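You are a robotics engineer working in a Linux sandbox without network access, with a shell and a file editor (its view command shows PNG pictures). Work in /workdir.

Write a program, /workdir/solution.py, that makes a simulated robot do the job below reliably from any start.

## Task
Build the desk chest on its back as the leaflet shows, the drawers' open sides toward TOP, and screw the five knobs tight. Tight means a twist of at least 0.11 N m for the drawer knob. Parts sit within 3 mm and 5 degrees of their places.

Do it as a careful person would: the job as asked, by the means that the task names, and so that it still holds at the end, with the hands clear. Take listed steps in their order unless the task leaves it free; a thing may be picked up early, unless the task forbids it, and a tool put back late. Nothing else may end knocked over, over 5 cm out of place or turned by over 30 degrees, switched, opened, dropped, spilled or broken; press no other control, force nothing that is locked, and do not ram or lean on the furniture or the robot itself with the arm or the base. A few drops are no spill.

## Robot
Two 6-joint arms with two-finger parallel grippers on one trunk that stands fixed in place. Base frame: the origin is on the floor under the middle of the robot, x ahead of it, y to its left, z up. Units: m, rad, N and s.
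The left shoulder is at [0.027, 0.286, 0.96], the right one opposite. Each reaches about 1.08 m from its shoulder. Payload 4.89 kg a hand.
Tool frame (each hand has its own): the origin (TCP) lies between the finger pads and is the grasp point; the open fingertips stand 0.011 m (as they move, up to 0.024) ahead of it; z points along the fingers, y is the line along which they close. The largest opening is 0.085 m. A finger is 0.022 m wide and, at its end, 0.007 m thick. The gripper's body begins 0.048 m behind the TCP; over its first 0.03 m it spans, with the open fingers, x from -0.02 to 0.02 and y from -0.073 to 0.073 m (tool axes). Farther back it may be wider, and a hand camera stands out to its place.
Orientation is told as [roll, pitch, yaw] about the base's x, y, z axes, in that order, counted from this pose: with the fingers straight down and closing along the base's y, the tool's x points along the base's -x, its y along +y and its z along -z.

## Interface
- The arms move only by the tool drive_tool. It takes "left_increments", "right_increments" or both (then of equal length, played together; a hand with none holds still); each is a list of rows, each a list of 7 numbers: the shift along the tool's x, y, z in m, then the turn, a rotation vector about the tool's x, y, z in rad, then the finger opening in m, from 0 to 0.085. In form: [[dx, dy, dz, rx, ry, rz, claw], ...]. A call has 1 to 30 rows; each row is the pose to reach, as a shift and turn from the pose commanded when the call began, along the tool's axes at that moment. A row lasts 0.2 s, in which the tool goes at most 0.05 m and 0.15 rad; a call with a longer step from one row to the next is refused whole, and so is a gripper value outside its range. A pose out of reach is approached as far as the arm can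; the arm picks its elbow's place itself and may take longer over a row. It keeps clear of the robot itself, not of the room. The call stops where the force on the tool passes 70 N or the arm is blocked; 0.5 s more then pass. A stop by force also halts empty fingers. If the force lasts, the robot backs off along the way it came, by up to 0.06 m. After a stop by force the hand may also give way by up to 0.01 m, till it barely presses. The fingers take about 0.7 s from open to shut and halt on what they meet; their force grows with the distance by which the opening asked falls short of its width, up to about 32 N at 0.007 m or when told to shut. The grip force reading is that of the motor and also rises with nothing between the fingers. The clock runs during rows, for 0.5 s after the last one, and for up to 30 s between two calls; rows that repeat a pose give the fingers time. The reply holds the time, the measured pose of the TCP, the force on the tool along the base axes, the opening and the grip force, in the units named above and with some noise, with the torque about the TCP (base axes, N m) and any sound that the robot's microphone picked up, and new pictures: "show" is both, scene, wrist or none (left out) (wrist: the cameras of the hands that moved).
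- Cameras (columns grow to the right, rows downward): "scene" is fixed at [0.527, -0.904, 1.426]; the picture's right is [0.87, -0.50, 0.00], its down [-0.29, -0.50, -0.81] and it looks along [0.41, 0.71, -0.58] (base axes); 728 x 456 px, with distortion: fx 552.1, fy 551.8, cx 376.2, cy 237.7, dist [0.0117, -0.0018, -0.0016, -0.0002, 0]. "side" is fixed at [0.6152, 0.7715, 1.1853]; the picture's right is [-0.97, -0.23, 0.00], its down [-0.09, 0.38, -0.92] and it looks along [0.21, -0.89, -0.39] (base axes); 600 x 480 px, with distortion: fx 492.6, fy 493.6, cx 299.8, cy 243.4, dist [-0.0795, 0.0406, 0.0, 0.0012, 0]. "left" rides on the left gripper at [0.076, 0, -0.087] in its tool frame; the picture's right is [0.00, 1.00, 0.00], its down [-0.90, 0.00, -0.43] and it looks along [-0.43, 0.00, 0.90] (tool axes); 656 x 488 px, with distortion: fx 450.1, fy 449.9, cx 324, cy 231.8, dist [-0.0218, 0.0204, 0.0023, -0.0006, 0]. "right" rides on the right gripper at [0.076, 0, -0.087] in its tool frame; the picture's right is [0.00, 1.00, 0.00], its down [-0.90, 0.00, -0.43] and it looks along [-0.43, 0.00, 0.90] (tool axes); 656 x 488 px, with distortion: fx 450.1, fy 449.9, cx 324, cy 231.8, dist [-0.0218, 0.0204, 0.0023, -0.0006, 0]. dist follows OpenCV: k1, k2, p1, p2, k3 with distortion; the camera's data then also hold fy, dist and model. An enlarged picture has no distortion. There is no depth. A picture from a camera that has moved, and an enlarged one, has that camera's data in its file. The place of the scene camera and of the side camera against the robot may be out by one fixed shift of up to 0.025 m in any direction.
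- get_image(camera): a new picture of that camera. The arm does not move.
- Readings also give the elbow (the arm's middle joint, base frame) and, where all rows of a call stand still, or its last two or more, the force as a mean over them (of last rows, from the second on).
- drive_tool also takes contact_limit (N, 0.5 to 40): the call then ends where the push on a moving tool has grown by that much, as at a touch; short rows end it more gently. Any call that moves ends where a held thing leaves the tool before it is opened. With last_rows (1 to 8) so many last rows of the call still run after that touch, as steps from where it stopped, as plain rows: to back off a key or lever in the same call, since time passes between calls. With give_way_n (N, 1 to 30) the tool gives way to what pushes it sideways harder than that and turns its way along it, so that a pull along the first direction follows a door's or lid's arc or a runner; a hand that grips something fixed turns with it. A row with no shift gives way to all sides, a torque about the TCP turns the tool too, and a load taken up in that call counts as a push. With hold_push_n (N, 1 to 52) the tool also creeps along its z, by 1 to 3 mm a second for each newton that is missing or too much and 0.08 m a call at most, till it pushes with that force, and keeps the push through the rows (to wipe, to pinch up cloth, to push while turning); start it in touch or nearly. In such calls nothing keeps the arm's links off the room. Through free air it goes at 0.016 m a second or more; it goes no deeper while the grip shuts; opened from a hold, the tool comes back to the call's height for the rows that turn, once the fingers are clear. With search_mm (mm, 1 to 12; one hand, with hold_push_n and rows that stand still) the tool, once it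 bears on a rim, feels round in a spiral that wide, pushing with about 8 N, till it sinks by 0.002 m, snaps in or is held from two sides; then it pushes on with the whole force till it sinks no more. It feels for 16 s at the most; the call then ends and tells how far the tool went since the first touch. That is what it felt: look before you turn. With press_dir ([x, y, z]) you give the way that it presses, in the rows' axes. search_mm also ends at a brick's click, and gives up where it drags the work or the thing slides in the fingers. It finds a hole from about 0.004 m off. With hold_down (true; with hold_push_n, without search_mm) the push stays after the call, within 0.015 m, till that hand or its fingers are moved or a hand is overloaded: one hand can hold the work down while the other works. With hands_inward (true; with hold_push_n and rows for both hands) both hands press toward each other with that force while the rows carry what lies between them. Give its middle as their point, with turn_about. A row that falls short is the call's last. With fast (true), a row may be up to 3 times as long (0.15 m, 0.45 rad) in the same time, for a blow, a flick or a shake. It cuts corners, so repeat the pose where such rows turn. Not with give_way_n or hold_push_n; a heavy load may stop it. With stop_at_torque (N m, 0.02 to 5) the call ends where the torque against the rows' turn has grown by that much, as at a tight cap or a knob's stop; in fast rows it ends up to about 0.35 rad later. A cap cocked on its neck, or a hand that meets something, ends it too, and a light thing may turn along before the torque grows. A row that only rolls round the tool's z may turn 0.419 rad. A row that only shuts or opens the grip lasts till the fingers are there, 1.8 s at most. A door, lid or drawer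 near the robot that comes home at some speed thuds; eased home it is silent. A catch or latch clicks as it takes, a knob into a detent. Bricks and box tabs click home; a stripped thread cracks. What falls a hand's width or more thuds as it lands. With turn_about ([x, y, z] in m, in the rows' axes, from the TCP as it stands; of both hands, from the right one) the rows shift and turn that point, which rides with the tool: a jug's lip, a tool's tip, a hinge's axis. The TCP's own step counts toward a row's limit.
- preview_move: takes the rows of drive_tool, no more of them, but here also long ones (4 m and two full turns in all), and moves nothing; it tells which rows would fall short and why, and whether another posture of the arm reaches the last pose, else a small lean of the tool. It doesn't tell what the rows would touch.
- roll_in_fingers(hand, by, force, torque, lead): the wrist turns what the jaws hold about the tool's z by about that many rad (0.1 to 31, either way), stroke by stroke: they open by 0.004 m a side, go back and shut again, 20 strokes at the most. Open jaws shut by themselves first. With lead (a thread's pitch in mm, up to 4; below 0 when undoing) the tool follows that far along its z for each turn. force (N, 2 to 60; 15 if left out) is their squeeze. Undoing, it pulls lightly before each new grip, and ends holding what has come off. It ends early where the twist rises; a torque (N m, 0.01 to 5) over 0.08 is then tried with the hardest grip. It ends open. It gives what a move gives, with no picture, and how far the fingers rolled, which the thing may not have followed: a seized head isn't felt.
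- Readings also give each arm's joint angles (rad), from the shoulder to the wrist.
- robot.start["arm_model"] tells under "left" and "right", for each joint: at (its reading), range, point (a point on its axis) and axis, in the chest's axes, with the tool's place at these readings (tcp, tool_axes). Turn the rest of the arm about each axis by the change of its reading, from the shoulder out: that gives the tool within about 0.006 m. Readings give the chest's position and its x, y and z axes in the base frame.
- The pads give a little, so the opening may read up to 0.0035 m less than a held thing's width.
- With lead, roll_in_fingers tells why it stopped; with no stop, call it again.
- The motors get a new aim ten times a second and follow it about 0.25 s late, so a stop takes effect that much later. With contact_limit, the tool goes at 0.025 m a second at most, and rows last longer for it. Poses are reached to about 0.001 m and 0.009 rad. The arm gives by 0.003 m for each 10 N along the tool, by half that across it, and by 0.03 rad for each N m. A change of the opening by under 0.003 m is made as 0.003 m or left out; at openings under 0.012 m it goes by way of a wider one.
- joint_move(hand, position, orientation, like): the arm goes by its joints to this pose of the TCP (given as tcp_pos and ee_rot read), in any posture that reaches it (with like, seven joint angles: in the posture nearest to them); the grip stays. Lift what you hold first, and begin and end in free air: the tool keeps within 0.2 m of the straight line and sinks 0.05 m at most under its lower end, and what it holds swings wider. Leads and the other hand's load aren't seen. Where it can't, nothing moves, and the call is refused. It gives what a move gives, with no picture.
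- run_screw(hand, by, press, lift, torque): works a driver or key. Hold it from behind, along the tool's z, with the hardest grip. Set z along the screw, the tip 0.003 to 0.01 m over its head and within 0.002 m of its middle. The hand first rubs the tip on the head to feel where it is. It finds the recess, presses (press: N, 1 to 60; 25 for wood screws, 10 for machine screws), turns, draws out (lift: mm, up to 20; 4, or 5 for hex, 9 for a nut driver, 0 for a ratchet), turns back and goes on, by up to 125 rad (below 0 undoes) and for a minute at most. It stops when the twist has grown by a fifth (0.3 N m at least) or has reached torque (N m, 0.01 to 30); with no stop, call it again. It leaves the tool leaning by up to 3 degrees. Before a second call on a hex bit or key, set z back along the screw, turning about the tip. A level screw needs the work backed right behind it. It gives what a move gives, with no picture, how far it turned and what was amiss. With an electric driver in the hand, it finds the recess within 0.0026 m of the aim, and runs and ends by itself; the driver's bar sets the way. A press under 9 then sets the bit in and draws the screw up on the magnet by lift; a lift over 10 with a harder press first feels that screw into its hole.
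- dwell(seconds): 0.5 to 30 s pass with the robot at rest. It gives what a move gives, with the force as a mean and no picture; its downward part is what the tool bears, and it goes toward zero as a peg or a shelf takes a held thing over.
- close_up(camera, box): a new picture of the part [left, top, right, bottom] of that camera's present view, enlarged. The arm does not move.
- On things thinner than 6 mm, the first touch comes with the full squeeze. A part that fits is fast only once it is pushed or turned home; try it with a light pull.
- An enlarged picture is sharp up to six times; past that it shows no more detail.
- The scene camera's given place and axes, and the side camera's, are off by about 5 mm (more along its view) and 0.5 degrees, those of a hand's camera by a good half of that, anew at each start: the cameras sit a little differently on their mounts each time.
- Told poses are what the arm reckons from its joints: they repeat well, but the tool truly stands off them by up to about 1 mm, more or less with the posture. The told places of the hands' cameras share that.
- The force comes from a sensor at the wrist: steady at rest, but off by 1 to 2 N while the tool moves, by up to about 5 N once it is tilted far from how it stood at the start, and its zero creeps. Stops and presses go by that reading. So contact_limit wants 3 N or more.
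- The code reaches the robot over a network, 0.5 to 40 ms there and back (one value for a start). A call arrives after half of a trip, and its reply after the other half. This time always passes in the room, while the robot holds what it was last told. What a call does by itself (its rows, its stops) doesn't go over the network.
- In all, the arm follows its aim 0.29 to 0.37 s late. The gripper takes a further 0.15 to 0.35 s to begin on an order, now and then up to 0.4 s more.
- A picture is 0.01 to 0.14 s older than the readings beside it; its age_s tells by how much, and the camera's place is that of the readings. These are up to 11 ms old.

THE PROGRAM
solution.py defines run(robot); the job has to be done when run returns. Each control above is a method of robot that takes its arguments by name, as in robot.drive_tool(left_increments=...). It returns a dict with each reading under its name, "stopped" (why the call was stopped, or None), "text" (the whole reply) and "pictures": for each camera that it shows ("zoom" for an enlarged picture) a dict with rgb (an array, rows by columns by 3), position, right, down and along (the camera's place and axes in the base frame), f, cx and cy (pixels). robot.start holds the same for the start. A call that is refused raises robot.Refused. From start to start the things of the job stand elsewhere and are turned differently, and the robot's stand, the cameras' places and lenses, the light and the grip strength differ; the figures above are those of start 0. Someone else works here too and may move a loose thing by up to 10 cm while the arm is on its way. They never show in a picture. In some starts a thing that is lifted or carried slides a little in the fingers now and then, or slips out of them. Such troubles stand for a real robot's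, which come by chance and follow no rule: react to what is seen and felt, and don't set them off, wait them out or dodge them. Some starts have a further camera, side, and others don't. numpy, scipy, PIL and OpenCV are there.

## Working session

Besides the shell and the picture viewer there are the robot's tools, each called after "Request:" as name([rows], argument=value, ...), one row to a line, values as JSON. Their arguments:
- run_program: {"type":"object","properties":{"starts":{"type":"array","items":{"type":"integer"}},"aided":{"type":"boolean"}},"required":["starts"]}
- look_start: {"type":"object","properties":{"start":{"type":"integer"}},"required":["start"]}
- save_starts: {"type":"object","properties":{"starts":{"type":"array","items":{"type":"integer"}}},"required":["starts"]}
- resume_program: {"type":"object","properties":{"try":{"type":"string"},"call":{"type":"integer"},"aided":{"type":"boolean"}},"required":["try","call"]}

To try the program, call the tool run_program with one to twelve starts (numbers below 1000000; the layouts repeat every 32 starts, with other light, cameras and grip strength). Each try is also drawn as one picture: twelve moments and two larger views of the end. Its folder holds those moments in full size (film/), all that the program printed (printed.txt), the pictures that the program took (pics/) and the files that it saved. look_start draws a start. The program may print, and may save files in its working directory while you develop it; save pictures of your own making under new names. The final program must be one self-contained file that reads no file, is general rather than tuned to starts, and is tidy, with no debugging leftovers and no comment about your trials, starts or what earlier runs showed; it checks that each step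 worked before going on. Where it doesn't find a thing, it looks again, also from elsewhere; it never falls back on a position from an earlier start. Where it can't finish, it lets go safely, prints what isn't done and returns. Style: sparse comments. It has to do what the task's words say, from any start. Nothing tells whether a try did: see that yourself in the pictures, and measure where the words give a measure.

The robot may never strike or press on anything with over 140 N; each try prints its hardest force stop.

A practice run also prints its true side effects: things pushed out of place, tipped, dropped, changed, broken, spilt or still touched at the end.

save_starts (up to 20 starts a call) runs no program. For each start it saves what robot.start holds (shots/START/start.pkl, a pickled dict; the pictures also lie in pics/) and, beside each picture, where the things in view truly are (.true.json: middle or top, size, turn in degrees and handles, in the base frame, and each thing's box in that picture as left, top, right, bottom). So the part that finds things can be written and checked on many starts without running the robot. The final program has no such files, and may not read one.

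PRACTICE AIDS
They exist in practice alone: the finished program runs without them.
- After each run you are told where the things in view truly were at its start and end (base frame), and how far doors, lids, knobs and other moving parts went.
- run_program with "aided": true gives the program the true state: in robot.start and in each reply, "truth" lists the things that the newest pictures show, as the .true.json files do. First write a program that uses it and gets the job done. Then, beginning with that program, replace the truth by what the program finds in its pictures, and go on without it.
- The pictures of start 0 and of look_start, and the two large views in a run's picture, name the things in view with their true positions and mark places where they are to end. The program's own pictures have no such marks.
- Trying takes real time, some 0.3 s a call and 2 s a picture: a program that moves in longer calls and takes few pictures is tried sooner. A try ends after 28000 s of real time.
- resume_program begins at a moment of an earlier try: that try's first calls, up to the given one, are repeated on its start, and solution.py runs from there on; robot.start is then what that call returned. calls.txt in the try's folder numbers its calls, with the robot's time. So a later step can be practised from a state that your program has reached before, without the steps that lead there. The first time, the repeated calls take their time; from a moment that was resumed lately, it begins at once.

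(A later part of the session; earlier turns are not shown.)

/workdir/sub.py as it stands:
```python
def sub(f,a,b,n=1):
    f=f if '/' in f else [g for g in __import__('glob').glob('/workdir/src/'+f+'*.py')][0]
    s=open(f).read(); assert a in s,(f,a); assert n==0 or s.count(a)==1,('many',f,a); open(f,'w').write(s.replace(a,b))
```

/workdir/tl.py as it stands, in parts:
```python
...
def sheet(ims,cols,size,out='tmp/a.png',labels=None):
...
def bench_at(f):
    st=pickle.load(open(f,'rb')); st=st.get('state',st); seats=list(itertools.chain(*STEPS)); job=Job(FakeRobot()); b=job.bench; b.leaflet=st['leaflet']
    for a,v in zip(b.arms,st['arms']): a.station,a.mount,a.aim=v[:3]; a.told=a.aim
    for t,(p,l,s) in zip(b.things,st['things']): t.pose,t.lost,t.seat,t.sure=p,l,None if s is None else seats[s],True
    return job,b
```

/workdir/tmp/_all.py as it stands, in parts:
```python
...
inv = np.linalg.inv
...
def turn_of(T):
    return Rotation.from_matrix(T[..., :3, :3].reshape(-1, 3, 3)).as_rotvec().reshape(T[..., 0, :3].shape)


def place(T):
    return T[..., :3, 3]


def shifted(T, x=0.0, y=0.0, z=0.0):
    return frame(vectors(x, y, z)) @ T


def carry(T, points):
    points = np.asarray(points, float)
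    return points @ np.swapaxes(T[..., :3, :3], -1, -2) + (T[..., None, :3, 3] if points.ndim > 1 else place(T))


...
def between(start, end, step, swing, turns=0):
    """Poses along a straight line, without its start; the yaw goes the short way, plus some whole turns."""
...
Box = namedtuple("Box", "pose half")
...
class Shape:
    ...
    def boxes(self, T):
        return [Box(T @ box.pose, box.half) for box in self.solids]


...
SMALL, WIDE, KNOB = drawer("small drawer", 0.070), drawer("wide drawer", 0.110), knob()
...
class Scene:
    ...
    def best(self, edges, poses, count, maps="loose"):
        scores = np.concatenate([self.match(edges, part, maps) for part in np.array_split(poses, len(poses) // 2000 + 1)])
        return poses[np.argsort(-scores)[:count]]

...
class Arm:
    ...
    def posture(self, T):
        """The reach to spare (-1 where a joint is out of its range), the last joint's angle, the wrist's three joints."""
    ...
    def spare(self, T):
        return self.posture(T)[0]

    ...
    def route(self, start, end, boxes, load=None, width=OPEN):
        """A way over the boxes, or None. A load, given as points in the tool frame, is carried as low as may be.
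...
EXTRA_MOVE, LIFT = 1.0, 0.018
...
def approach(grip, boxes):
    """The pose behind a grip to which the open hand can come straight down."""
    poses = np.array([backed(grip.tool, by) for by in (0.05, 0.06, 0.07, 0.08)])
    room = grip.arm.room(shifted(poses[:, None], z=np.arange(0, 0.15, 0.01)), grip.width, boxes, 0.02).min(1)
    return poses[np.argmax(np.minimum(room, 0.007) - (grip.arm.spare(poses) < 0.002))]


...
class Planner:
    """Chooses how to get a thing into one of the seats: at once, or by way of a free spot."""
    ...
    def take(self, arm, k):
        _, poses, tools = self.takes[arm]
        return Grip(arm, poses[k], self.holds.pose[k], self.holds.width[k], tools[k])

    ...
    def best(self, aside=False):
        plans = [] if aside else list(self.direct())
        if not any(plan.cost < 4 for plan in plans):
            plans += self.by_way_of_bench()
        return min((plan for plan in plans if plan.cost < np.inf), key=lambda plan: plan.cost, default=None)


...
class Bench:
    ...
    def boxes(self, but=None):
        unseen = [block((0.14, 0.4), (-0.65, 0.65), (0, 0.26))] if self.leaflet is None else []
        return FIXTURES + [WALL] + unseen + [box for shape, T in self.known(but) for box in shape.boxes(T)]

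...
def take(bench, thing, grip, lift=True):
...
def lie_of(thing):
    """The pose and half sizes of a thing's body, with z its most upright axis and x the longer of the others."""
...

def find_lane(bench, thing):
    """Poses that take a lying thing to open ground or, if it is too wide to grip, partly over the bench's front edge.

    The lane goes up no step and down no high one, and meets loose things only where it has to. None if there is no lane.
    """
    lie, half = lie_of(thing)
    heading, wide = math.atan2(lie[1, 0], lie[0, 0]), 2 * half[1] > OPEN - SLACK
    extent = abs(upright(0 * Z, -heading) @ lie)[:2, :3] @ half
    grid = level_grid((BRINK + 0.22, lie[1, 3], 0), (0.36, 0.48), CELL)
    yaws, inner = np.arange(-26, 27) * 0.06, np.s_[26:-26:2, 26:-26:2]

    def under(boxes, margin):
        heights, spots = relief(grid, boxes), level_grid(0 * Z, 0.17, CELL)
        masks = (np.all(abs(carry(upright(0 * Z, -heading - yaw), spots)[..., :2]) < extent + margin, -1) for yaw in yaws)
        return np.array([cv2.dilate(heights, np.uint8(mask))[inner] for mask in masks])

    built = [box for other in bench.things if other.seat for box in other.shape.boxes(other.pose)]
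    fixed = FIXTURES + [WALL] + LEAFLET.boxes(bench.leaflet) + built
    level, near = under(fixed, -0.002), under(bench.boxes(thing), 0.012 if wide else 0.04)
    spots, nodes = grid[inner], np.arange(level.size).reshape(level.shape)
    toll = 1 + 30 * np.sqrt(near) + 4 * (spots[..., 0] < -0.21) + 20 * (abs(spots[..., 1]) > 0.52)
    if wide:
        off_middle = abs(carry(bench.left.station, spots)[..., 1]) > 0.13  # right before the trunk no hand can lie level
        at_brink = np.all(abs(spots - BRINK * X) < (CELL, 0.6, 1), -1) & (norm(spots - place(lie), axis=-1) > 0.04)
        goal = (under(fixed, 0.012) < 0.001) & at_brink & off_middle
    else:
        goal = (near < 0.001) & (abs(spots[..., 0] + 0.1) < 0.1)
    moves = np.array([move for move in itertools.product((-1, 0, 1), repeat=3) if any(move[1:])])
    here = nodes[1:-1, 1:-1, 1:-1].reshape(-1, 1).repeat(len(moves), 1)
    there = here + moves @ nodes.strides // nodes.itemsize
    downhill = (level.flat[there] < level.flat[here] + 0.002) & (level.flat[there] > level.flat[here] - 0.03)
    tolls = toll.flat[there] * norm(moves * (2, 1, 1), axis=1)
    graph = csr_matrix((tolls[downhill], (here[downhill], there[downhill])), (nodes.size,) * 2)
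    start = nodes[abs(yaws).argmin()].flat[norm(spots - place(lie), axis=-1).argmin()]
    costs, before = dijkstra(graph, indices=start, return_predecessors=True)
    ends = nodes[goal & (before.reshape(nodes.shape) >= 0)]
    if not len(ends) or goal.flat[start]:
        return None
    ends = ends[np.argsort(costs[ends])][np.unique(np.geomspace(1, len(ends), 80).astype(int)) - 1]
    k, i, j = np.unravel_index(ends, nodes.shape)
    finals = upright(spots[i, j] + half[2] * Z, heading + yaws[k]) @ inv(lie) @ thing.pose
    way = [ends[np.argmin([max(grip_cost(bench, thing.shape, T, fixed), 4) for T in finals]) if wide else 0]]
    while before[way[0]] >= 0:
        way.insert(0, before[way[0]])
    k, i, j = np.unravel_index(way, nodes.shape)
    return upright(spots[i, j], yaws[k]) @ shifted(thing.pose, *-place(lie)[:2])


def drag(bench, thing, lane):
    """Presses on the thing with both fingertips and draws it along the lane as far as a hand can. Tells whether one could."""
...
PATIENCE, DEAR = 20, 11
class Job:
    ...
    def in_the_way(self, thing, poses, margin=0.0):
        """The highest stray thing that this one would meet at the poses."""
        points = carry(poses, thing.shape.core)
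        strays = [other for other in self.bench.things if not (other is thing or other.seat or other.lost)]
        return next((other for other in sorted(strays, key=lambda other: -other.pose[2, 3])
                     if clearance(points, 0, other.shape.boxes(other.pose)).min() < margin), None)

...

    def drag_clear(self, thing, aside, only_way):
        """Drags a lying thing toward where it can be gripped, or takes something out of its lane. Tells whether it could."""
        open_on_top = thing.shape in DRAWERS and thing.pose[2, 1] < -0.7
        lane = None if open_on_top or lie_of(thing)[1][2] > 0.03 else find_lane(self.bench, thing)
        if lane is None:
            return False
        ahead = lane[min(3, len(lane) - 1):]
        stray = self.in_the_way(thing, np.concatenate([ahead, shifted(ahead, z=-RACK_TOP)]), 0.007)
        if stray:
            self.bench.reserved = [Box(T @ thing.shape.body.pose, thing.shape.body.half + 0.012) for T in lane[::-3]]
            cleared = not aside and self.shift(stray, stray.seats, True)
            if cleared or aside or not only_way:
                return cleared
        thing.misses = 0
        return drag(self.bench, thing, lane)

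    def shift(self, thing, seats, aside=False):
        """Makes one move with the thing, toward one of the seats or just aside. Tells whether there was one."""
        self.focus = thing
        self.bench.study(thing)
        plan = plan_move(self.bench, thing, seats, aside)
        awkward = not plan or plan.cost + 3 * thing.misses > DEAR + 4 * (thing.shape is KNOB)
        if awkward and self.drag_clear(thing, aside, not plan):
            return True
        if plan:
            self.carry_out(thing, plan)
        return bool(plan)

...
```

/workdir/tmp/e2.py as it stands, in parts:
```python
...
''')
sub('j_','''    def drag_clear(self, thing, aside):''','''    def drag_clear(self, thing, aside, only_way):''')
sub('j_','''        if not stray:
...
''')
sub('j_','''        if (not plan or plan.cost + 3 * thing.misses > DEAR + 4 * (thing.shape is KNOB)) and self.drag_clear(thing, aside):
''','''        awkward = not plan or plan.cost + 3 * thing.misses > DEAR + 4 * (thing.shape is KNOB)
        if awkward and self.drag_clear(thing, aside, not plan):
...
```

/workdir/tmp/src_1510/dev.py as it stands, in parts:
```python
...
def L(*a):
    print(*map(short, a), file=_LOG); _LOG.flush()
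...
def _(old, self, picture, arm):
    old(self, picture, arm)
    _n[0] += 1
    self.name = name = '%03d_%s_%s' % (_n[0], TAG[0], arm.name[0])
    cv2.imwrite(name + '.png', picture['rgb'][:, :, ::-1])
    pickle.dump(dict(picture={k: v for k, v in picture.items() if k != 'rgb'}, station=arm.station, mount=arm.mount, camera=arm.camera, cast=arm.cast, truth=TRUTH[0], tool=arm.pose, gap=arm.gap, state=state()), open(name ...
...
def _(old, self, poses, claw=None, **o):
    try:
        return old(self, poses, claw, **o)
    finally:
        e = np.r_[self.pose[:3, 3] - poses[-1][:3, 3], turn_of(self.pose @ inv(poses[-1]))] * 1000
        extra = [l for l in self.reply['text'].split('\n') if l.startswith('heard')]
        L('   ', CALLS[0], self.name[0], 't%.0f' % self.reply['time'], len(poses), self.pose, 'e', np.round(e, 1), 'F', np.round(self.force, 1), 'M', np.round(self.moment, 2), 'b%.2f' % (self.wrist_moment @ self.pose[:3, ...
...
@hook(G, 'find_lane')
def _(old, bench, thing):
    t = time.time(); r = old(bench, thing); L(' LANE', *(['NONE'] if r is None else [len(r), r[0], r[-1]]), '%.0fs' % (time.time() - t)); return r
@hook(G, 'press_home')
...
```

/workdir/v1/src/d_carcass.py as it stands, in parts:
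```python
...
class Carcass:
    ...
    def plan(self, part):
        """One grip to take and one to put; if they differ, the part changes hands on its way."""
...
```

```bash
cd /workdir && sed -n 1,30p runs/062_start206/log.txt | cut -c1-210; ls runs/062_start206/*.png | head -20; cat > tmp/s1.py <<'EOF'
from tl import *
fs=sorted(glob.glob('runs/062_start206/0*.png'))[:12]
sheet([cv2.imread(f) for f in fs],4,(380,283),labels=[os.path.basename(f) for f in fs])
EOF
PYTHONPATH=.:$PYTHONPATH python3 tmp/s1.py
```

```text
    1 l t527 1 T[-0.094   0.0076  0.2911][-0.   -0.13 -0.09] e [-0.1 -0.  -0.   2.5  0.1 -0.8] F [0.1 0.2 0.1] M [-0.   -0.02  0.  ] b-0.03 g 0.0851 m0.029 
ADVANCE call 1 open 16
    2 l t530 13 T[-0.2167  0.1182  0.218 ][-0.14 -0.19 -1.25] e [ 0.2 -0.5  0.6  4.1  1.2  3. ] F [ 0.1 -0.5  0.1] M [ 0.09 -0.01 -0.03] b0.01 g 0.0851 m0.229 
    4 l t534 12 T[-0.2504  0.0336  0.2344][-0.   -0.03 -0.26] e [-0.1 -0.  -0.7  1.2 -1.9  0.1] F [-0.3  0.5 -0.1] M [-0.05 -0.06  0.01] b-0.01 g 0.0851 m0.158 
 check 002_study_l top ok s0.58 vis0.57 d[-0.2  0.   0.1][2 0 0] truth[0 0 0] y-78.0 t90
PLAN top T[-0.184   0.0162  0.0193][ 1.23 -1.13 -0.97]  NONE
 LANE 6 T[-0.182   0.0162  0.0193][ 1.23 -1.13 -0.97] T[-0.232  -0.0338  0.0193][ 1.23 -1.13 -0.97] 3s
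    6 l t541 17 T[-0.3195  0.5503  0.2996][-0.37 -0.63 -1.  ] e [ 0.   0.   0.  -0.4 -0.3 -3.2] F [-0.5 -1.7 -0.4] M [ 0.16 -0.1   0.11] b-0.01 g 0.0851 m0.402 
    8 r t544 10 T[-0.1834 -0.1482  0.1616][ 0.14 -0.19  1.27] e [ 0.3  0.1 -1.  -2.1  4.2  2.5] F [-0.3  0.1 -2.2] M [ 0.03 -0.07  0.  ] b0.02 g 0.0851 m0.299 
    10 r t547 12 T[-0.2043 -0.089   0.1737][ 0.   -0.02  0.27] e [-0.2  0.2 -0.7 -3.3  1.8  2.6] F [ 0.5  0.1 -2.2] M [ 0.01  0.07 -0.  ] b-0.00 g 0.0851 m0.272 
 check 005_study_r knob ok s0.09 vis0.06 d[-0.  0.  0.][0 0 0] truth[-1  0 -1] y-21.0 t0
PLAN knob T[-0.1616 -0.0775  0.0119][ 0.  -0.   0.3] aside NONE
 LANE 14 T[-0.162  -0.0775  0.0119][ 0.  -0.   0.3] T[-0.102  -0.2075  0.0119][ 0.  -0.   0.3] 0s
    12 r t551 8 T[-0.1842  0.0183  0.0676][-0.12 -0.01  0.46] e [ 0.5  0.1 -0.6  0.4  0.6  0.4] F [ 0.7  0.5 -1.2] M [-0.08  0.1  -0.  ] b-0.00 g 0.0784 m0.224 
    13 r t553 11 T[-0.1842  0.0183  0.038 ][-0.11 -0.01  0.46] e [ 0.5  0.1 11.8  1.3  1.   0.4] F [ 1.  -0.7  1.4] M [ 0.08  0.17 -0.  ] b0.03 g 0.0784 m0.228 in row 11 (right hand): the force on the tool chan
    14 r t557 8 T[-0.2312 -0.0315  0.0379][-0.12 -0.02  0.47] e [  1.5   0.3  -0.1  -1.8 -10.6   2.5] F [-1.1  0.7 12.6] M [-0.09 -0.26 -0.04] b-0.08 g 0.0791 m0.297 
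    15 r t559 1 T[-0.2312 -0.0311  0.0395][-0.13 -0.03  0.46] e [  1.5   0.7   6.1  -7.6 -19.1   0.5] F [ 0.4 -0.5 -1.5] M [0.06 0.07 0.01] b0.01 g 0.0839 m0.298  heard: thud, thud
    16 r t560 3 T[-0.2329 -0.0323  0.0721][-0.12 -0.02  0.46] e [-0.2 -0.5 -1.3  1.8 -6.6  0.4] F [ 0.4 -0.  -1. ] M [ 0.01  0.08 -0.01] b0.01 g 0.0839 m0.293  heard: thud
    17 r t563 11 T[-0.2341 -0.0343  0.2995][-0.08  0.32  0.47] e [-0.9  0.1 -1.1 -2.2 -1.4  0.6] F [ 0.6 -0.1 -1. ] M [-0.01  0.13  0.03] b0.01 g 0.0839 m0.133 
    19 r t566 10 T[-0.3744 -0.0233  0.259 ][-0.01 -0.23 -0.08] e [-0.2 -0.2 -0.9 -2.5 -0.4 -3.5] F [ 0.2  0.7 -1.1] M [-0.07  0.03 -0.05] b0.04 g 0.0839 m0.382 
    21 r t568 8 T[-0.2872  0.0063  0.291 ][ 0.02  0.07 -0.62] e [ 0.1  0.1 -0.9 -0.7 -0.5  5. ] F [-0.2 -0.2 -1.7] M [ 0.02 -0.01  0.01] b-0.01 g 0.0839 m0.233 
    23 r t572 13 T[-0.369  -0.1038  0.2519][ 0.07 -0.27  0.47] e [-0.   0.3 -0.7  2.1 -1.4 -4.5] F [-0.1  0.6 -1.8] M [-0.04 -0.06 -0.05] b0.01 g 0.0839 m0.444 
    25 r t574 9 T[-0.2749 -0.103   0.2873][-0.01  0.02  1.02] e [-0.6  0.2 -0.8  1.8 -0.6 -0. ] F [-0.2 -0.6 -1.9] M [ 0.08 -0.02  0.01] b0.00 g 0.0839 m0.273 
    27 r t577 8 T[-0.2311 -0.1768  0.2602][ 0.18 -0.18  1.56] e [ 0.4 -0.3  0.2 -0.4 -1.3 -5.2] F [-0.9  0.9 -1.4] M [-0.11 -0.13 -0.03] b0.03 g 0.0839 m0.289 
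    29 r t579 8 T[-0.2109 -0.0842  0.2948][-0.12  0.08  1.97] e [-0.5  0.3 -0.1  1.7 -2.6 -1.6] F [ 0.3 -0.8 -0.2] M [0.14 0.06 0.  ] b-0.03 g 0.0839 m0.219 
 search 012_rev_r top [-0.232 -0.034  0.03 ] [0.38, 0.38, 0.38] T[ 0.0257 -0.098   0.0147][ 1.57  0.   -0.  ] truth[-675   -3 -726] y-150.0 t125 1s
    31 r t585 17 T[-0.     -0.1044  0.2283][-0.02  0.17  0.27] e [ 0.2  0.6  0.  -1.1  1.4  3.3] F [ 0.2  0.1 -0.8] M [-0.03  0.06  0.03] b0.01 g 0.0839 m0.020 
    33 r t588 12 T[-0.0063 -0.062   0.2243][ 0.03  0.07 -0.83] e [ 0.3  0.4 -0.2 -1.5 -1.2  0.3] F [-0.2 -0.2 -1.3] M [ 0.02 -0.03  0.  ] b-0.02 g 0.0839 m0.054 
    35 r t593 17 T[ 0.0071 -0.1174  0.2285][-0.07  0.17  0.82] e [-0.3  0.1  0.3 -0.5  2.3  2.9] F [ 0.5  0.3 -1.1] M [-0.05  0.1   0.01] b-0.00 g 0.0839 m0.025 
    37 r t596 11 T[ 0.0269 -0.1034  0.2301][-0.24  0.2   1.75] e [ 0.1 -0.1  0.2  1.8  4.  -2.8] F [ 1.2 -0.4 -0.1] M [ 0.09  0.19 -0.04] b-0.04 g 0.0839 m0.036 
runs/062_start206/001_study_l.png
runs/062_start206/002_study_l.png
runs/062_start206/003_study_l.png
runs/062_start206/004_study_r.png
runs/062_start206/005_study_r.png
runs/062_start206/006_rev_r.png
runs/062_start206/007_rev_r.png
runs/062_start206/008_rev_r.png
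runs/062_start206/009_rev_r.png
runs/062_start206/010_rev_r.png
runs/062_start206/011_rev_r.png
runs/062_start206/012_rev_r.png
runs/062_start206/013_close_r.png
runs/062_start206/014_close_r.png
runs/062_start206/015_close_r.png
runs/062_start206/016_close_r.png
runs/062_start206/017_close_r.png
runs/062_start206/018_close_r.png
runs/062_start206/019_close_r.png
runs/062_start206/020_close_r.png
```

View /workdir/tmp/a.png

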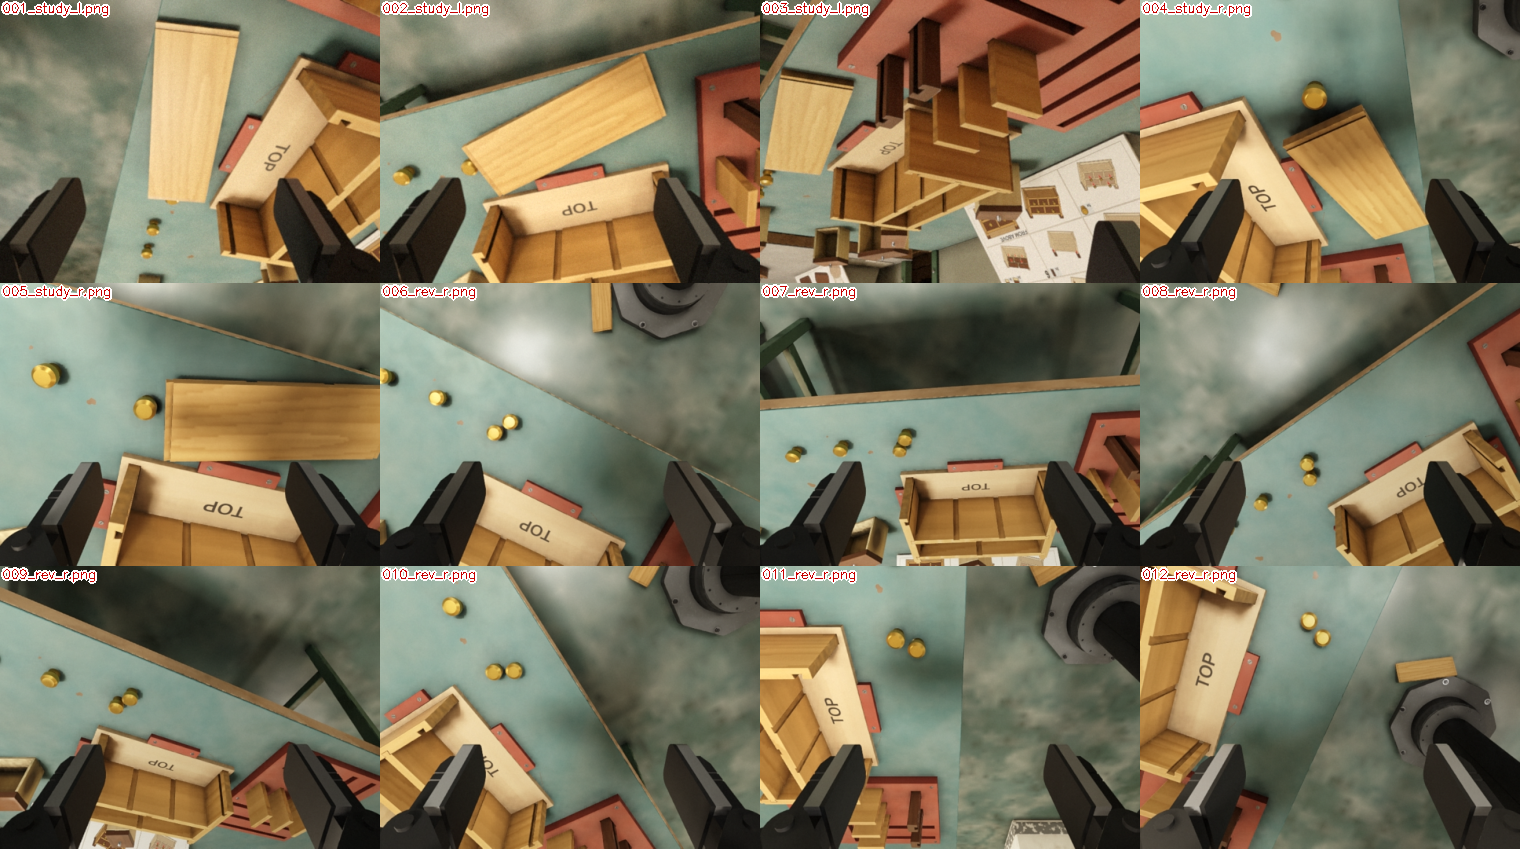

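```bash
cd /workdir && cat > tmp/e3.py <<'EOF'
from sub import sub
sub('j_','def drag_clear(self, thing, aside, only_way):','def drag_clear(self, thing, aside):')
sub('j_','''        lane = None if open_on_top or lie_of(thing)[1][2] > 0.03 else find_lane(self.bench, thing)
''','''        prop = self.in_the_way(thing, shifted(thing.pose, z=-0.01))
        lane = None if open_on_top or lie_of(thing)[1][2] > 0.03 else find_lane(self.bench, thing, bool(prop))
''')
sub('j_','''        if stray:
            self.bench.reserved = [Box(T @ thing.shape.body.pose, thing.shape.body.half + 0.012) for T in lane[::-3]]
            cleared = not aside and self.shift(stray, stray.seats, True)
            if cleared or aside or not only_way:
                return cleared
        thing.misses = 0
        return drag(self.bench, thing, lane)
''','''        if stray in (None, prop):
            thing.misses = 0
            return drag(self.bench, thing, lane)
        self.bench.reserved = [Box(T @ thing.shape.body.pose, thing.shape.body.half + 0.012) for T in lane[::-3]]
        return not aside and self.shift(stray, stray.seats, True)
''')
sub('j_','''        awkward = not plan or plan.cost + 3 * thing.misses > DEAR + 4 * (thing.shape is KNOB)
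        if awkward and self.drag_clear(thing, aside, not plan):
''','''        if (not plan or plan.cost + 3 * thing.misses > DEAR + 4 * (thing.shape is KNOB)) and self.drag_clear(thing, aside):
''')
sub('i_d','''def find_lane(bench, thing):
    """Poses that take a lying thing to open ground or, if it is too wide to grip, partly over the bench's front edge.

    The lane goes up no step and down no high one, and meets loose things only where it has to. None if there is no lane.
    """''','''def find_lane(bench, thing, propped):
    """Poses that take a lying thing to open ground or, if it is too wide to grip, partly over the bench's front edge.

    A wide thing that is propped on a loose one is only taken off it, as it would topple over the edge.
    The lane goes up no step and down no high one, and meets loose things only where it has to. None if there is no lane.
    """''')
sub('i_d','''    if wide:
        off_middle''','''    if wide and propped:
        goal = (near <= under(fixed, 0.012)) & (spots[..., 0] > -0.2)
    elif wide:
        off_middle''')
sub('i_d','''    if not len(ends) or goal.flat[start]:
        return None
    ends = ends[np.argsort(costs[ends])][np.unique(np.geomspace(1, len(ends), 80).astype(int)) - 1]
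''','''    if not len(ends) or goal.flat[start]:
        return None
    ends = ends[np.argsort(costs[ends])][np.unique(np.geomspace(1, len(ends), 80 if wide and not propped else 1).astype(int)) - 1]
''')
sub('i_d',' for T in finals]) if wide else 0]]',' for T in finals])]]')
sub('/workdir/src/dev.py','''def _(old, bench, thing):
    t = time.time(); r = old(bench, thing); L(' LANE',''','''def _(old, bench, thing, *a):
    t = time.time(); r = old(bench, thing, *a); L(' LANE', *a,''')
EOF
PYTHONPATH=.:$PYTHONPATH python3 tmp/e3.py; awk 'length>130{print FILENAME": "FNR}' src/?_*.py
cat > tmp/br3.py <<'EOF'
from tl import *
job,b=bench_at('runs/060_start206/state_293.pkl'); t=b.things[3]
prop=job.in_the_way(t, shifted(t.pose,z=-0.01)); print(prop and prop.shape.name)
lane=find_lane(b,t,True); print(len(lane),place(lane[0]),place(lane[-1]),turn_of(lane[-1]@inv(lane[0])))
f=sorted(glob.glob('runs/061_start120/state_*.pkl'),key=lambda f:int(f.split('_')[-1][:-4]))[1]
job,b=bench_at(f); t=b.things[4]; print(place(t.pose))
pl=Planner(b,t,t.seats); plan=pl.best(); take=plan.take; arm=take.arm
ap=approach(take,b.boxes()); print(plan.cost,place(ap),arm.spare(ap), arm.route(arm.goal,ap,b.boxes()) is None)
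over=shifted(plan.put.pose,z=0.11); load=carry(inv(take.hold),t.shape.core)
print(arm.route(shifted(take.tool,z=LIFT),over@take.hold,pl.boxes,load,take.width) is None)
print(arm.spare(shifted(ap,z=np.arange(0,0.3,0.02)))); print(arm.spare(shifted(take.tool,z=np.arange(0,0.3,0.02))))
print(arm.posture(ap)[1],arm.posture(arm.goal)[1],arm.posture(over@take.hold)[1])
for n in (0,1,-1): print(arm.spare(np.array(between(arm.goal,shifted(ap,z=0.15),0.04,0.125,n))))
for n in (0,1,-1): print(arm.spare(np.array(between(shifted(take.tool,z=0.15),over@take.hold,0.04,0.125,n))))
EOF
PYTHONPATH=.:$PYTHONPATH python3 tmp/br3.py
```

```text
knob
6 [-0.182   0.016   0.0193] [-0.182   0.066   0.0193] [-0.  0.  0.]
[-0.2306  0.5963  0.0066]
6.494379872800138 [-0.2831  0.675   0.0061] -1.0 True
True
[-1.     -1.     -1.     -1.     -1.     -1.     -1.     -1.      0.4182  0.4256  0.4321  0.4376  0.4422  0.4457  0.4482]
[0.282  0.2935 0.3045 0.315  0.3249 0.3341 0.3427 0.3506 0.3577 0.3641 0.3697 0.3744 0.3783 0.3812 0.3833]
-1.5579469500488197 1.2847174095392877 1.8570240793335944
[ 0.2625  0.2519  0.2419  0.2332  0.2258  0.2203  0.2169  0.2157  0.217   0.2208  0.2273  0.2365  0.2484  0.263   0.2804  0.3004  0.3231  0.3484  0.3765 -1.     -1.     -1.     -1.     -1.
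 -1.     -1.    ]
[ 0.2724  0.2714  0.2708  0.2706  0.2711  0.2724  0.2746  0.2779  0.2822  0.2876  0.2943  0.302   0.3109 -1.     -1.     -1.     -1.      0.3667  0.3786  0.39    0.4007  0.4104  0.4186  0.4252
  0.4299  0.4325  0.4329  0.431   0.4268  0.4203  0.4117  0.4011  0.3886  0.3742  0.358   0.3398 -1.     -1.     -1.     -1.     -1.      0.1969  0.1727  0.1501  0.1295  0.111   0.0948  0.0809
  0.0695  0.0607  0.0543  0.0506  0.0494  0.0509  0.0549  0.0615  0.0707  0.0824  0.0966  0.1132  0.1321  0.1532  0.1764  0.2017  0.229   0.2582 -1.     -1.     -1.     -1.     -1.     -1.
 -1.     -1.    ]
[ 0.2579  0.2434  0.2304  0.2195  0.211   0.2053  0.2027  0.2034  0.2076  0.2153  0.2268  0.2419  0.2605  0.2823  0.3067 -1.     -1.     -1.     -1.      0.4218  0.4387  0.4545  0.469   0.4815
  0.4906  0.4949  0.4931  0.4844  0.4686  0.4454 -1.    ]
[ 0.3661  0.3781 -1.     -1.     -1.     -1.     -1.     -1.     -1.     -1.     -1.      0.3271  0.306   0.2844  0.2626  0.2408  0.2191  0.1977  0.1767  0.156   0.1358  0.1159  0.0964  0.0771
  0.0579]
[ 0.3862  0.4081  0.4197  0.4212  0.4136  0.3988  0.3797 -1.     -1.     -1.     -1.     -1.     -1.     -1.     -1.      0.0844  0.053   0.0266  0.0051 -0.0115 -0.0234 -0.0307 -0.0336 -0.0322
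 -0.027  -0.0182 -0.0065  0.0072  0.0219  0.0362  0.0487  0.0579]
[ 0.3453 -1.     -1.     -1.     -1.     -1.     -1.     -1.     -1.      0.1988  0.1735  0.1498  0.1276  0.1069  0.0878  0.0702  0.0543  0.04    0.0274  0.0165  0.0074  0.0001 -0.0055 -0.0093
 -0.0114 -0.0117 -0.0102 -0.007  -0.002   0.0046  0.0128  0.0226  0.034   0.0468  0.061   0.0763  0.0927  0.1097 -1.     -1.     -1.     -1.     -1.     -1.      0.215   0.2246  0.2328  0.2397
  0.2453  0.2497  0.2528  0.2547  0.2553  0.2547  0.2528  0.2496  0.2452  0.2396  0.2329  0.2251 -1.     -1.     -1.     -1.      0.1731  0.1606  0.1474  0.1338  0.1196  0.1049  0.0897  0.074
  0.0579]
```

```bash
cd /workdir && ls && wc -l src/*.py && cat b.sh rs.sh && cat src/x6.py && cat src/x10.py
```

```text
an.py
b.sh
ba.py
ba2.py
core0.py
exp.py
lg.sh
mont.py
peek.py
pics
reach.py
rs.sh
runs
rv.sh
shots
solution.py
src
start0
sub.py
tl.py
tmp
v1
   172 src/a_base.py
   148 src/b_shapes.py
   453 src/c_vision.py
   221 src/d_arm.py
   173 src/dev.py
    90 src/e_station.py
   278 src/f_plan.py
   286 src/g_bench.py
   168 src/h_moves.py
    98 src/i_drag.py
    95 src/i_knobs.py
   160 src/j_job.py
    11 src/x1.py
    13 src/x10.py
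     4 src/x2.py
     1 src/x3.py
    14 src/x4.py
    23 src/x5.py
    10 src/x6.py
     1 src/x7.py
     8 src/x8.py
    12 src/x9.py
  2439 total
#!/bin/bash
# b.sh [experiment] : builds solution.py with debug hooks
cd /workdir; cat src/?_*.py src/dev.py ${1:+src/$1.py} > solution.py; python3 -c "import ast;ast.parse(open('solution.py').read())"
#!/bin/bash
# rs.sh run:call ... : appends saved states to solution.py for resume_program
cd /workdir; python3 - "$@" <<'Q'
import sys,base64,re
for a in sys.argv[1:]:
    run,call=a.split(':')
    t=[float(re.search(r' t(\d+) ',l).group(1)) for l in open(f'runs/{run}/log.txt') if l.startswith(f'    {call} ')][0]
    open('solution.py','a').write('\nRESUME[%r] = %r\n'%(t,base64.b64encode(open(f'runs/{run}/state_{call}.pkl','rb').read())))
Q
DROP.update(most=8)
@hook(Job, 'advance')
def _(old, self):
    n = len(self.open_seats()); ALL['adv'] = ALL.get('adv', 0) + 1
    if n < ALL.setdefault('first', n) or ALL['adv'] > 8: raise RuntimeError('enough %d' % n)
    return old(self)
def _resumed(job):
    for t in job.bench.things:
        if t.shape is SIDE and t.pose[0, 3] > 0.2: t.lost = True; t.pose = frame((0, 0.12, 0.05)); job.bench.find_lost()
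ALL['resumed'] = _resumed
DROP.update({k: 0.12 for k in ('side', 'floor', 'top', 'shelf', 'divider', 'foot')}, most=14)
DROP.update({'small drawer': 0.2, 'wide drawer': 0.2, 'knob': 0.15})
@hook(Bench, 'review')
def _(old, self, centre):
    ALL['rev'] = ALL.get('rev', 0) + 1
    if ALL['rev'] > 40: raise RuntimeError('enough reviews')
    return old(self, centre)
@hook(Bench, 'find_lost')
def _(old, self):
    lost = self.lost(); n = [len(t.guesses) for t in lost]; old(self)
    for t, k in zip(lost, n):
        if len(t.guesses) > k: L('GUESS', t.shape.name, t.pose, nearest(t.shape, t.pose))
        elif t.lost: L('STILL LOST', t.shape.name, [round(float(s), 2) for s, _ in t.hunches])
```

```bash
cd /workdir && cat src/i_drag.py src/j_job.py
```

```text
# ---------------------------------------------------------------- dragging what can't be gripped

CELL, BRINK = 0.005, corners(BENCH)[0, 0] + 0.018


def lie_of(thing):
    """The pose and half sizes of a thing's body, with z its most upright axis and x the longer of the others."""
    body = thing.pose @ thing.shape.body.pose
    up = abs(body[2, :3]).argmax()
    long = np.argmax(thing.shape.body.half * (np.arange(3) != up))
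    x, z = body[:3, long], body[:3, up] * np.sign(body[2, up])
    lie = np.r_[np.c_[x, np.cross(z, x), z, place(body)], [[0, 0, 0, 1]]]
    return lie, thing.shape.body.half[[long, 3 - long - up, up]]


def relief(grid, boxes):
    """The height of the highest box over each point of the grid."""
    return np.max([np.maximum(100 - 100 * ray_hits(box, 100 * Z, grid - 100 * Z), 0) for box in boxes], 0).astype(np.float32)


def find_lane(bench, thing, propped):
    """Poses that take a lying thing to open ground or, if it is too wide to grip, partly over the bench's front edge.

    A wide thing that is propped on a loose one is only taken off it, as it would topple over the edge.
    The lane goes up no step and down no high one, and meets loose things only where it has to. None if there is no lane.
    """
    lie, half = lie_of(thing)
    heading, wide = math.atan2(lie[1, 0], lie[0, 0]), 2 * half[1] > OPEN - SLACK
    extent = abs(upright(0 * Z, -heading) @ lie)[:2, :3] @ half
    grid = level_grid((BRINK + 0.22, lie[1, 3], 0), (0.36, 0.48), CELL)
    yaws, inner = np.arange(-26, 27) * 0.06, np.s_[26:-26:2, 26:-26:2]

    def under(boxes, margin):
        heights, spots = relief(grid, boxes), level_grid(0 * Z, 0.17, CELL)
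        masks = (np.all(abs(carry(upright(0 * Z, -heading - yaw), spots)[..., :2]) < extent + margin, -1) for yaw in yaws)
        return np.array([cv2.dilate(heights, np.uint8(mask))[inner] for mask in masks])

    built = [box for other in bench.things if other.seat for box in other.shape.boxes(other.pose)]
    fixed = FIXTURES + [WALL] + LEAFLET.boxes(bench.leaflet) + built
    level, near = under(fixed, -0.002), under(bench.boxes(thing), 0.012 if wide else 0.04)
    spots, nodes = grid[inner], np.arange(level.size).reshape(level.shape)
    toll = 1 + 30 * np.sqrt(near) + 4 * (spots[..., 0] < -0.21) + 20 * (abs(spots[..., 1]) > 0.52)
    if wide and propped:
        goal = (near <= under(fixed, 0.012)) & (spots[..., 0] > -0.2)
    elif wide:
        off_middle = abs(carry(bench.left.station, spots)[..., 1]) > 0.13  # right before the trunk no hand can lie level
        at_brink = np.all(abs(spots - BRINK * X) < (CELL, 0.6, 1), -1) & (norm(spots - place(lie), axis=-1) > 0.04)
        goal = (under(fixed, 0.012) < 0.001) & at_brink & off_middle
    else:
        goal = (near < 0.001) & (abs(spots[..., 0] + 0.1) < 0.1)
    moves = np.array([move for move in itertools.product((-1, 0, 1), repeat=3) if any(move[1:])])
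    here = nodes[1:-1, 1:-1, 1:-1].reshape(-1, 1).repeat(len(moves), 1)
    there = here + moves @ nodes.strides // nodes.itemsize
    downhill = (level.flat[there] < level.flat[here] + 0.002) & (level.flat[there] > level.flat[here] - 0.03)
    tolls = toll.flat[there] * norm(moves * (2, 1, 1), axis=1)
    graph = csr_matrix((tolls[downhill], (here[downhill], there[downhill])), (nodes.size,) * 2)
    start = nodes[abs(yaws).argmin()].flat[norm(spots - place(lie), axis=-1).argmin()]
    costs, before = dijkstra(graph, indices=start, return_predecessors=True)
    ends = nodes[goal & (before.reshape(nodes.shape) >= 0)]
    if not len(ends) or goal.flat[start]:
        return None
    ends = ends[np.argsort(costs[ends])][np.unique(np.geomspace(1, len(ends), 80 if wide and not propped else 1).astype(int)) - 1]
    k, i, j = np.unravel_index(ends, nodes.shape)
    finals = upright(spots[i, j] + half[2] * Z, heading + yaws[k]) @ inv(lie) @ thing.pose
    way = [ends[np.argmin([max(grip_cost(bench, thing.shape, T, fixed), 4) for T in finals])]]
    while before[way[0]] >= 0:
        way.insert(0, before[way[0]])
    k, i, j = np.unravel_index(way, nodes.shape)
    return upright(spots[i, j], yaws[k]) @ shifted(thing.pose, *-place(lie)[:2])


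def drag(bench, thing, lane):
    """Presses on the thing with both fingertips and draws it along the lane as far as a hand can. Tells whether one could."""
    (lie, half), boxes = lie_of(thing), bench.boxes(thing)
    yaw, pitch = table(np.arange(24) * PI / 12, np.arange(-4, 5) / 4).T
    gaps = np.clip(2 / np.maximum(abs(np.sin(yaw)) / half[0], abs(np.cos(yaw)) / half[1]) - 0.04, 0, 0.078)
    tools = lie @ tool(vectors(0, 0, half[2] + 0.011 * abs(np.sin(pitch))), yaw, pitch) @ frame(vectors(0, 0, -fingertip(gaps)))
    paths, options = (lane[:28] @ inv(thing.pose))[:, None] @ tools, []
    for arm in bench.arms:
        free = (arm.spare(paths) > 0.01) & (arm.room(paths, gaps, boxes) > 0.002) & (arm.spare(raised(paths, 0.04)) > 0.01)
        counts = np.cumprod(free, 0).sum(0)
        k = np.argmax(counts + 20 * gaps - pitch ** 2 - 0.1 * abs(arm.posture(tools)[1]))
        options.append((counts[k], arm.spare(tools[k]), k, arm))
    count, _, k, arm = max(options, key=lambda option: option[:2])
    if count < 2:
        return False
    bench.clear_for(arm).travel(shifted(tools[k], z=0.03), bench.boxes(), claw=gaps[k], stay=2)
    thing.lost = True
    if arm.move(shifted(tools[k], z=-0.012), step=0.004, contact_limit=6):
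        path = shifted(paths[np.r_[0, :count, count - 1], k], z=arm.goal[2, 3] - tools[k, 2, 3])
        arm.drive(path, hold_push_n=10, press_dir=(-arm.goal[2, :3]).tolist())
        arm.grip(gaps[k] + 0.006)
        thing.pose = lane[count - 1]
    arm.move(shifted(arm.goal, z=0.04), step=0.015)
    bench.find_lost()
    return True


# ---------------------------------------------------------------- the job

PATIENCE, DEAR = 20, 11


class Job:
    def __init__(self, robot):
        self.bench, self.focus = Bench(robot), None

    def open_seats(self):
        return [seat for step in STEPS for seat in step if not any(thing.seat is seat for thing in self.bench.things)]

    def get_bearings(self):
        self.bench.leaflet = find_leaflet([view for arm in self.bench.arms for view in self.bench.locate_station(arm)])
        self.bench.find_lost()

    def in_the_way(self, thing, poses, margin=0.0):
        """The highest stray thing that this one would meet at the poses."""
        points = carry(poses, thing.shape.core)
        strays = [other for other in self.bench.things if not (other is thing or other.seat or other.lost)]
        return next((other for other in sorted(strays, key=lambda other: -other.pose[2, 3])
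                     if clearance(points, 0, other.shape.boxes(other.pose)).min() < margin), None)

    def finish(self, thing, seat):
        """Makes sure that a thing in its guides is home."""
        for _ in range(3):
            if self.bench.confirm(thing, seat):
                return
            if thing.shape in (SIDE, KNOB):
                break
            press_home(self.bench, thing)
        thing.lost = True
        raise Trouble(f"the {seat.name} is not home")

    def carry_out(self, thing, plan):
        bench = self.bench
        try:
            if plan.seat and thing.shape is KNOB:
                screw_on(bench, thing, plan)
            else:
                take(bench, thing, plan.take)
                if plan.seat:
                    put_in(bench, plan.put.arm, plan.seat)
                else:
                    set_down(bench, plan.put.arm, plan.put.pose)
        except Dropped:
            if thing.shape is not KNOB and plan.seat and norm(place(thing.pose - plan.seat.pose)[:2]) < 0.02:
                thing.lost = False
                thing.lost = not bench.confirm(thing, plan.seat)
            raise
        except Trouble:
            plan.take.arm.failed.append(plan.take.tool)
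            thing.misses += 1
            raise
        if plan.seat:
            self.finish(thing, plan.seat)

    def drag_clear(self, thing, aside):
        """Drags a lying thing toward where it can be gripped, or takes something out of its lane. Tells whether it could."""
        open_on_top = thing.shape in DRAWERS and thing.pose[2, 1] < -0.7
        prop = self.in_the_way(thing, shifted(thing.pose, z=-0.01))
        lane = None if open_on_top or lie_of(thing)[1][2] > 0.03 else find_lane(self.bench, thing, bool(prop))
        if lane is None:
            return False
        ahead = lane[min(3, len(lane) - 1):]
        stray = self.in_the_way(thing, np.concatenate([ahead, shifted(ahead, z=-RACK_TOP)]), 0.007)
        if stray in (None, prop):
            thing.misses = 0
            return drag(self.bench, thing, lane)
        self.bench.reserved = [Box(T @ thing.shape.body.pose, thing.shape.body.half + 0.012) for T in lane[::-3]]
        return not aside and self.shift(stray, stray.seats, True)

    def shift(self, thing, seats, aside=False):
        """Makes one move with the thing, toward one of the seats or just aside. Tells whether there was one."""
        self.focus = thing
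        self.bench.study(thing)
        plan = plan_move(self.bench, thing, seats, aside)
        if (not plan or plan.cost + 3 * thing.misses > DEAR + 4 * (thing.shape is KNOB)) and self.drag_clear(thing, aside):
            return True
        if plan:
            self.carry_out(thing, plan)
        return bool(plan)

    def fetch_out(self):
        """Moves a thing aside that the chest would hem in. Tells whether there was one."""
        self.bench.reserved = [Box(CHEST.pose, CHEST.half + 0.03)]
        return any(self.shift(thing, thing.seats, True) for thing in self.bench.things[len(RACK_SLOTS):]
                   if not thing.lost and thing.misses < 3 and hemmed_in(self.bench, thing))

    def advance(self):
        """Makes one move toward filling a seat of the first step that is not finished."""
        if not any(thing.seat for thing in self.bench.things) and self.fetch_out():
            return
        self.bench.reserved, waiting = [], self.open_seats()
        seats = next(seats for step in STEPS if (seats := [seat for seat in step if seat in waiting]))
        things = [thing for thing in self.bench.things if not thing.seat and not thing.lost and set(thing.seats) & set(seats)]
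        if seats[0].shape is KNOB or seats[0].shape in DRAWERS:
            things.sort(key=lambda thing: norm(place(thing.pose)[:2]))
        for thing in things:
            self.focus = thing
            own = [seat for seat in thing.seats if seat in seats]
            begun = [seat for seat in own if guided(thing, seat)]
            if begun and thing.shape is not KNOB:
                return self.finish(thing, begun[0])
            own = begun or own[:1 if thing.shape is KNOB else 5]
            over_seats = [shifted(seat.pose, z=np.arange(0, 0.1, 0.01)) for seat in own]
            stray = self.in_the_way(thing, np.concatenate(over_seats + [shifted(thing.pose, z=np.array([0.006, 0.015]))]))
            if self.shift(stray, stray.seats, True) if stray else self.shift(thing, own):
                return
        raise Trouble(f"there is no way to get at the {seats[0].name}")

    def free_hands(self):
        """Sets down what the hands still hold."""
        for arm in self.bench.arms:
            try:
                if arm.load:
                    unload(self.bench, arm)
            except Trouble:
                if arm.load:
                    height = carry(arm.pose @ inv(arm.hold), arm.load.shape.core)[:, 2].min()
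                    arm.move(shifted(arm.goal, z=-height), contact_limit=4)
                    let_go(self.bench, arm)

    def take_stock(self):
        self.free_hands()
        if self.focus and not self.focus.seat:
            self.focus.lost |= visits(self.focus.pose, self.focus.guesses) > 0
            self.bench.review(place(self.focus.pose))
        self.bench.find_lost()

    def work(self):
        """Goes on until the chest is built, or many moves in a row have filled no seat."""
        fewest, moves, unsure = math.inf, 0, False
        while self.open_seats() and moves < PATIENCE:
            try:
                if self.bench.leaflet is None:
                    self.get_bearings()
                elif unsure:
                    self.take_stock()
                else:
                    self.advance()
                unsure = False
            except (Trouble, ValueError) as trouble:
                print("Trouble:", trouble)
                unsure = True
            moves = moves + 1 + 2 * bool(self.bench.lost()) if len(self.open_seats()) >= fewest else 0
            fewest = min(fewest, len(self.open_seats()))


def run(robot):
    job = Job(robot)
    for step in [job.work, job.free_hands] + [partial(job.bench.park, arm) for arm in job.bench.arms]:
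        try:
            step()
        except Exception as error:
            print("Stopped:", error)
    missing = [seat.name for seat in job.open_seats()]
    print("Not done: " + ", ".join(missing) if missing else "The chest is built and its knobs are tight.")
```

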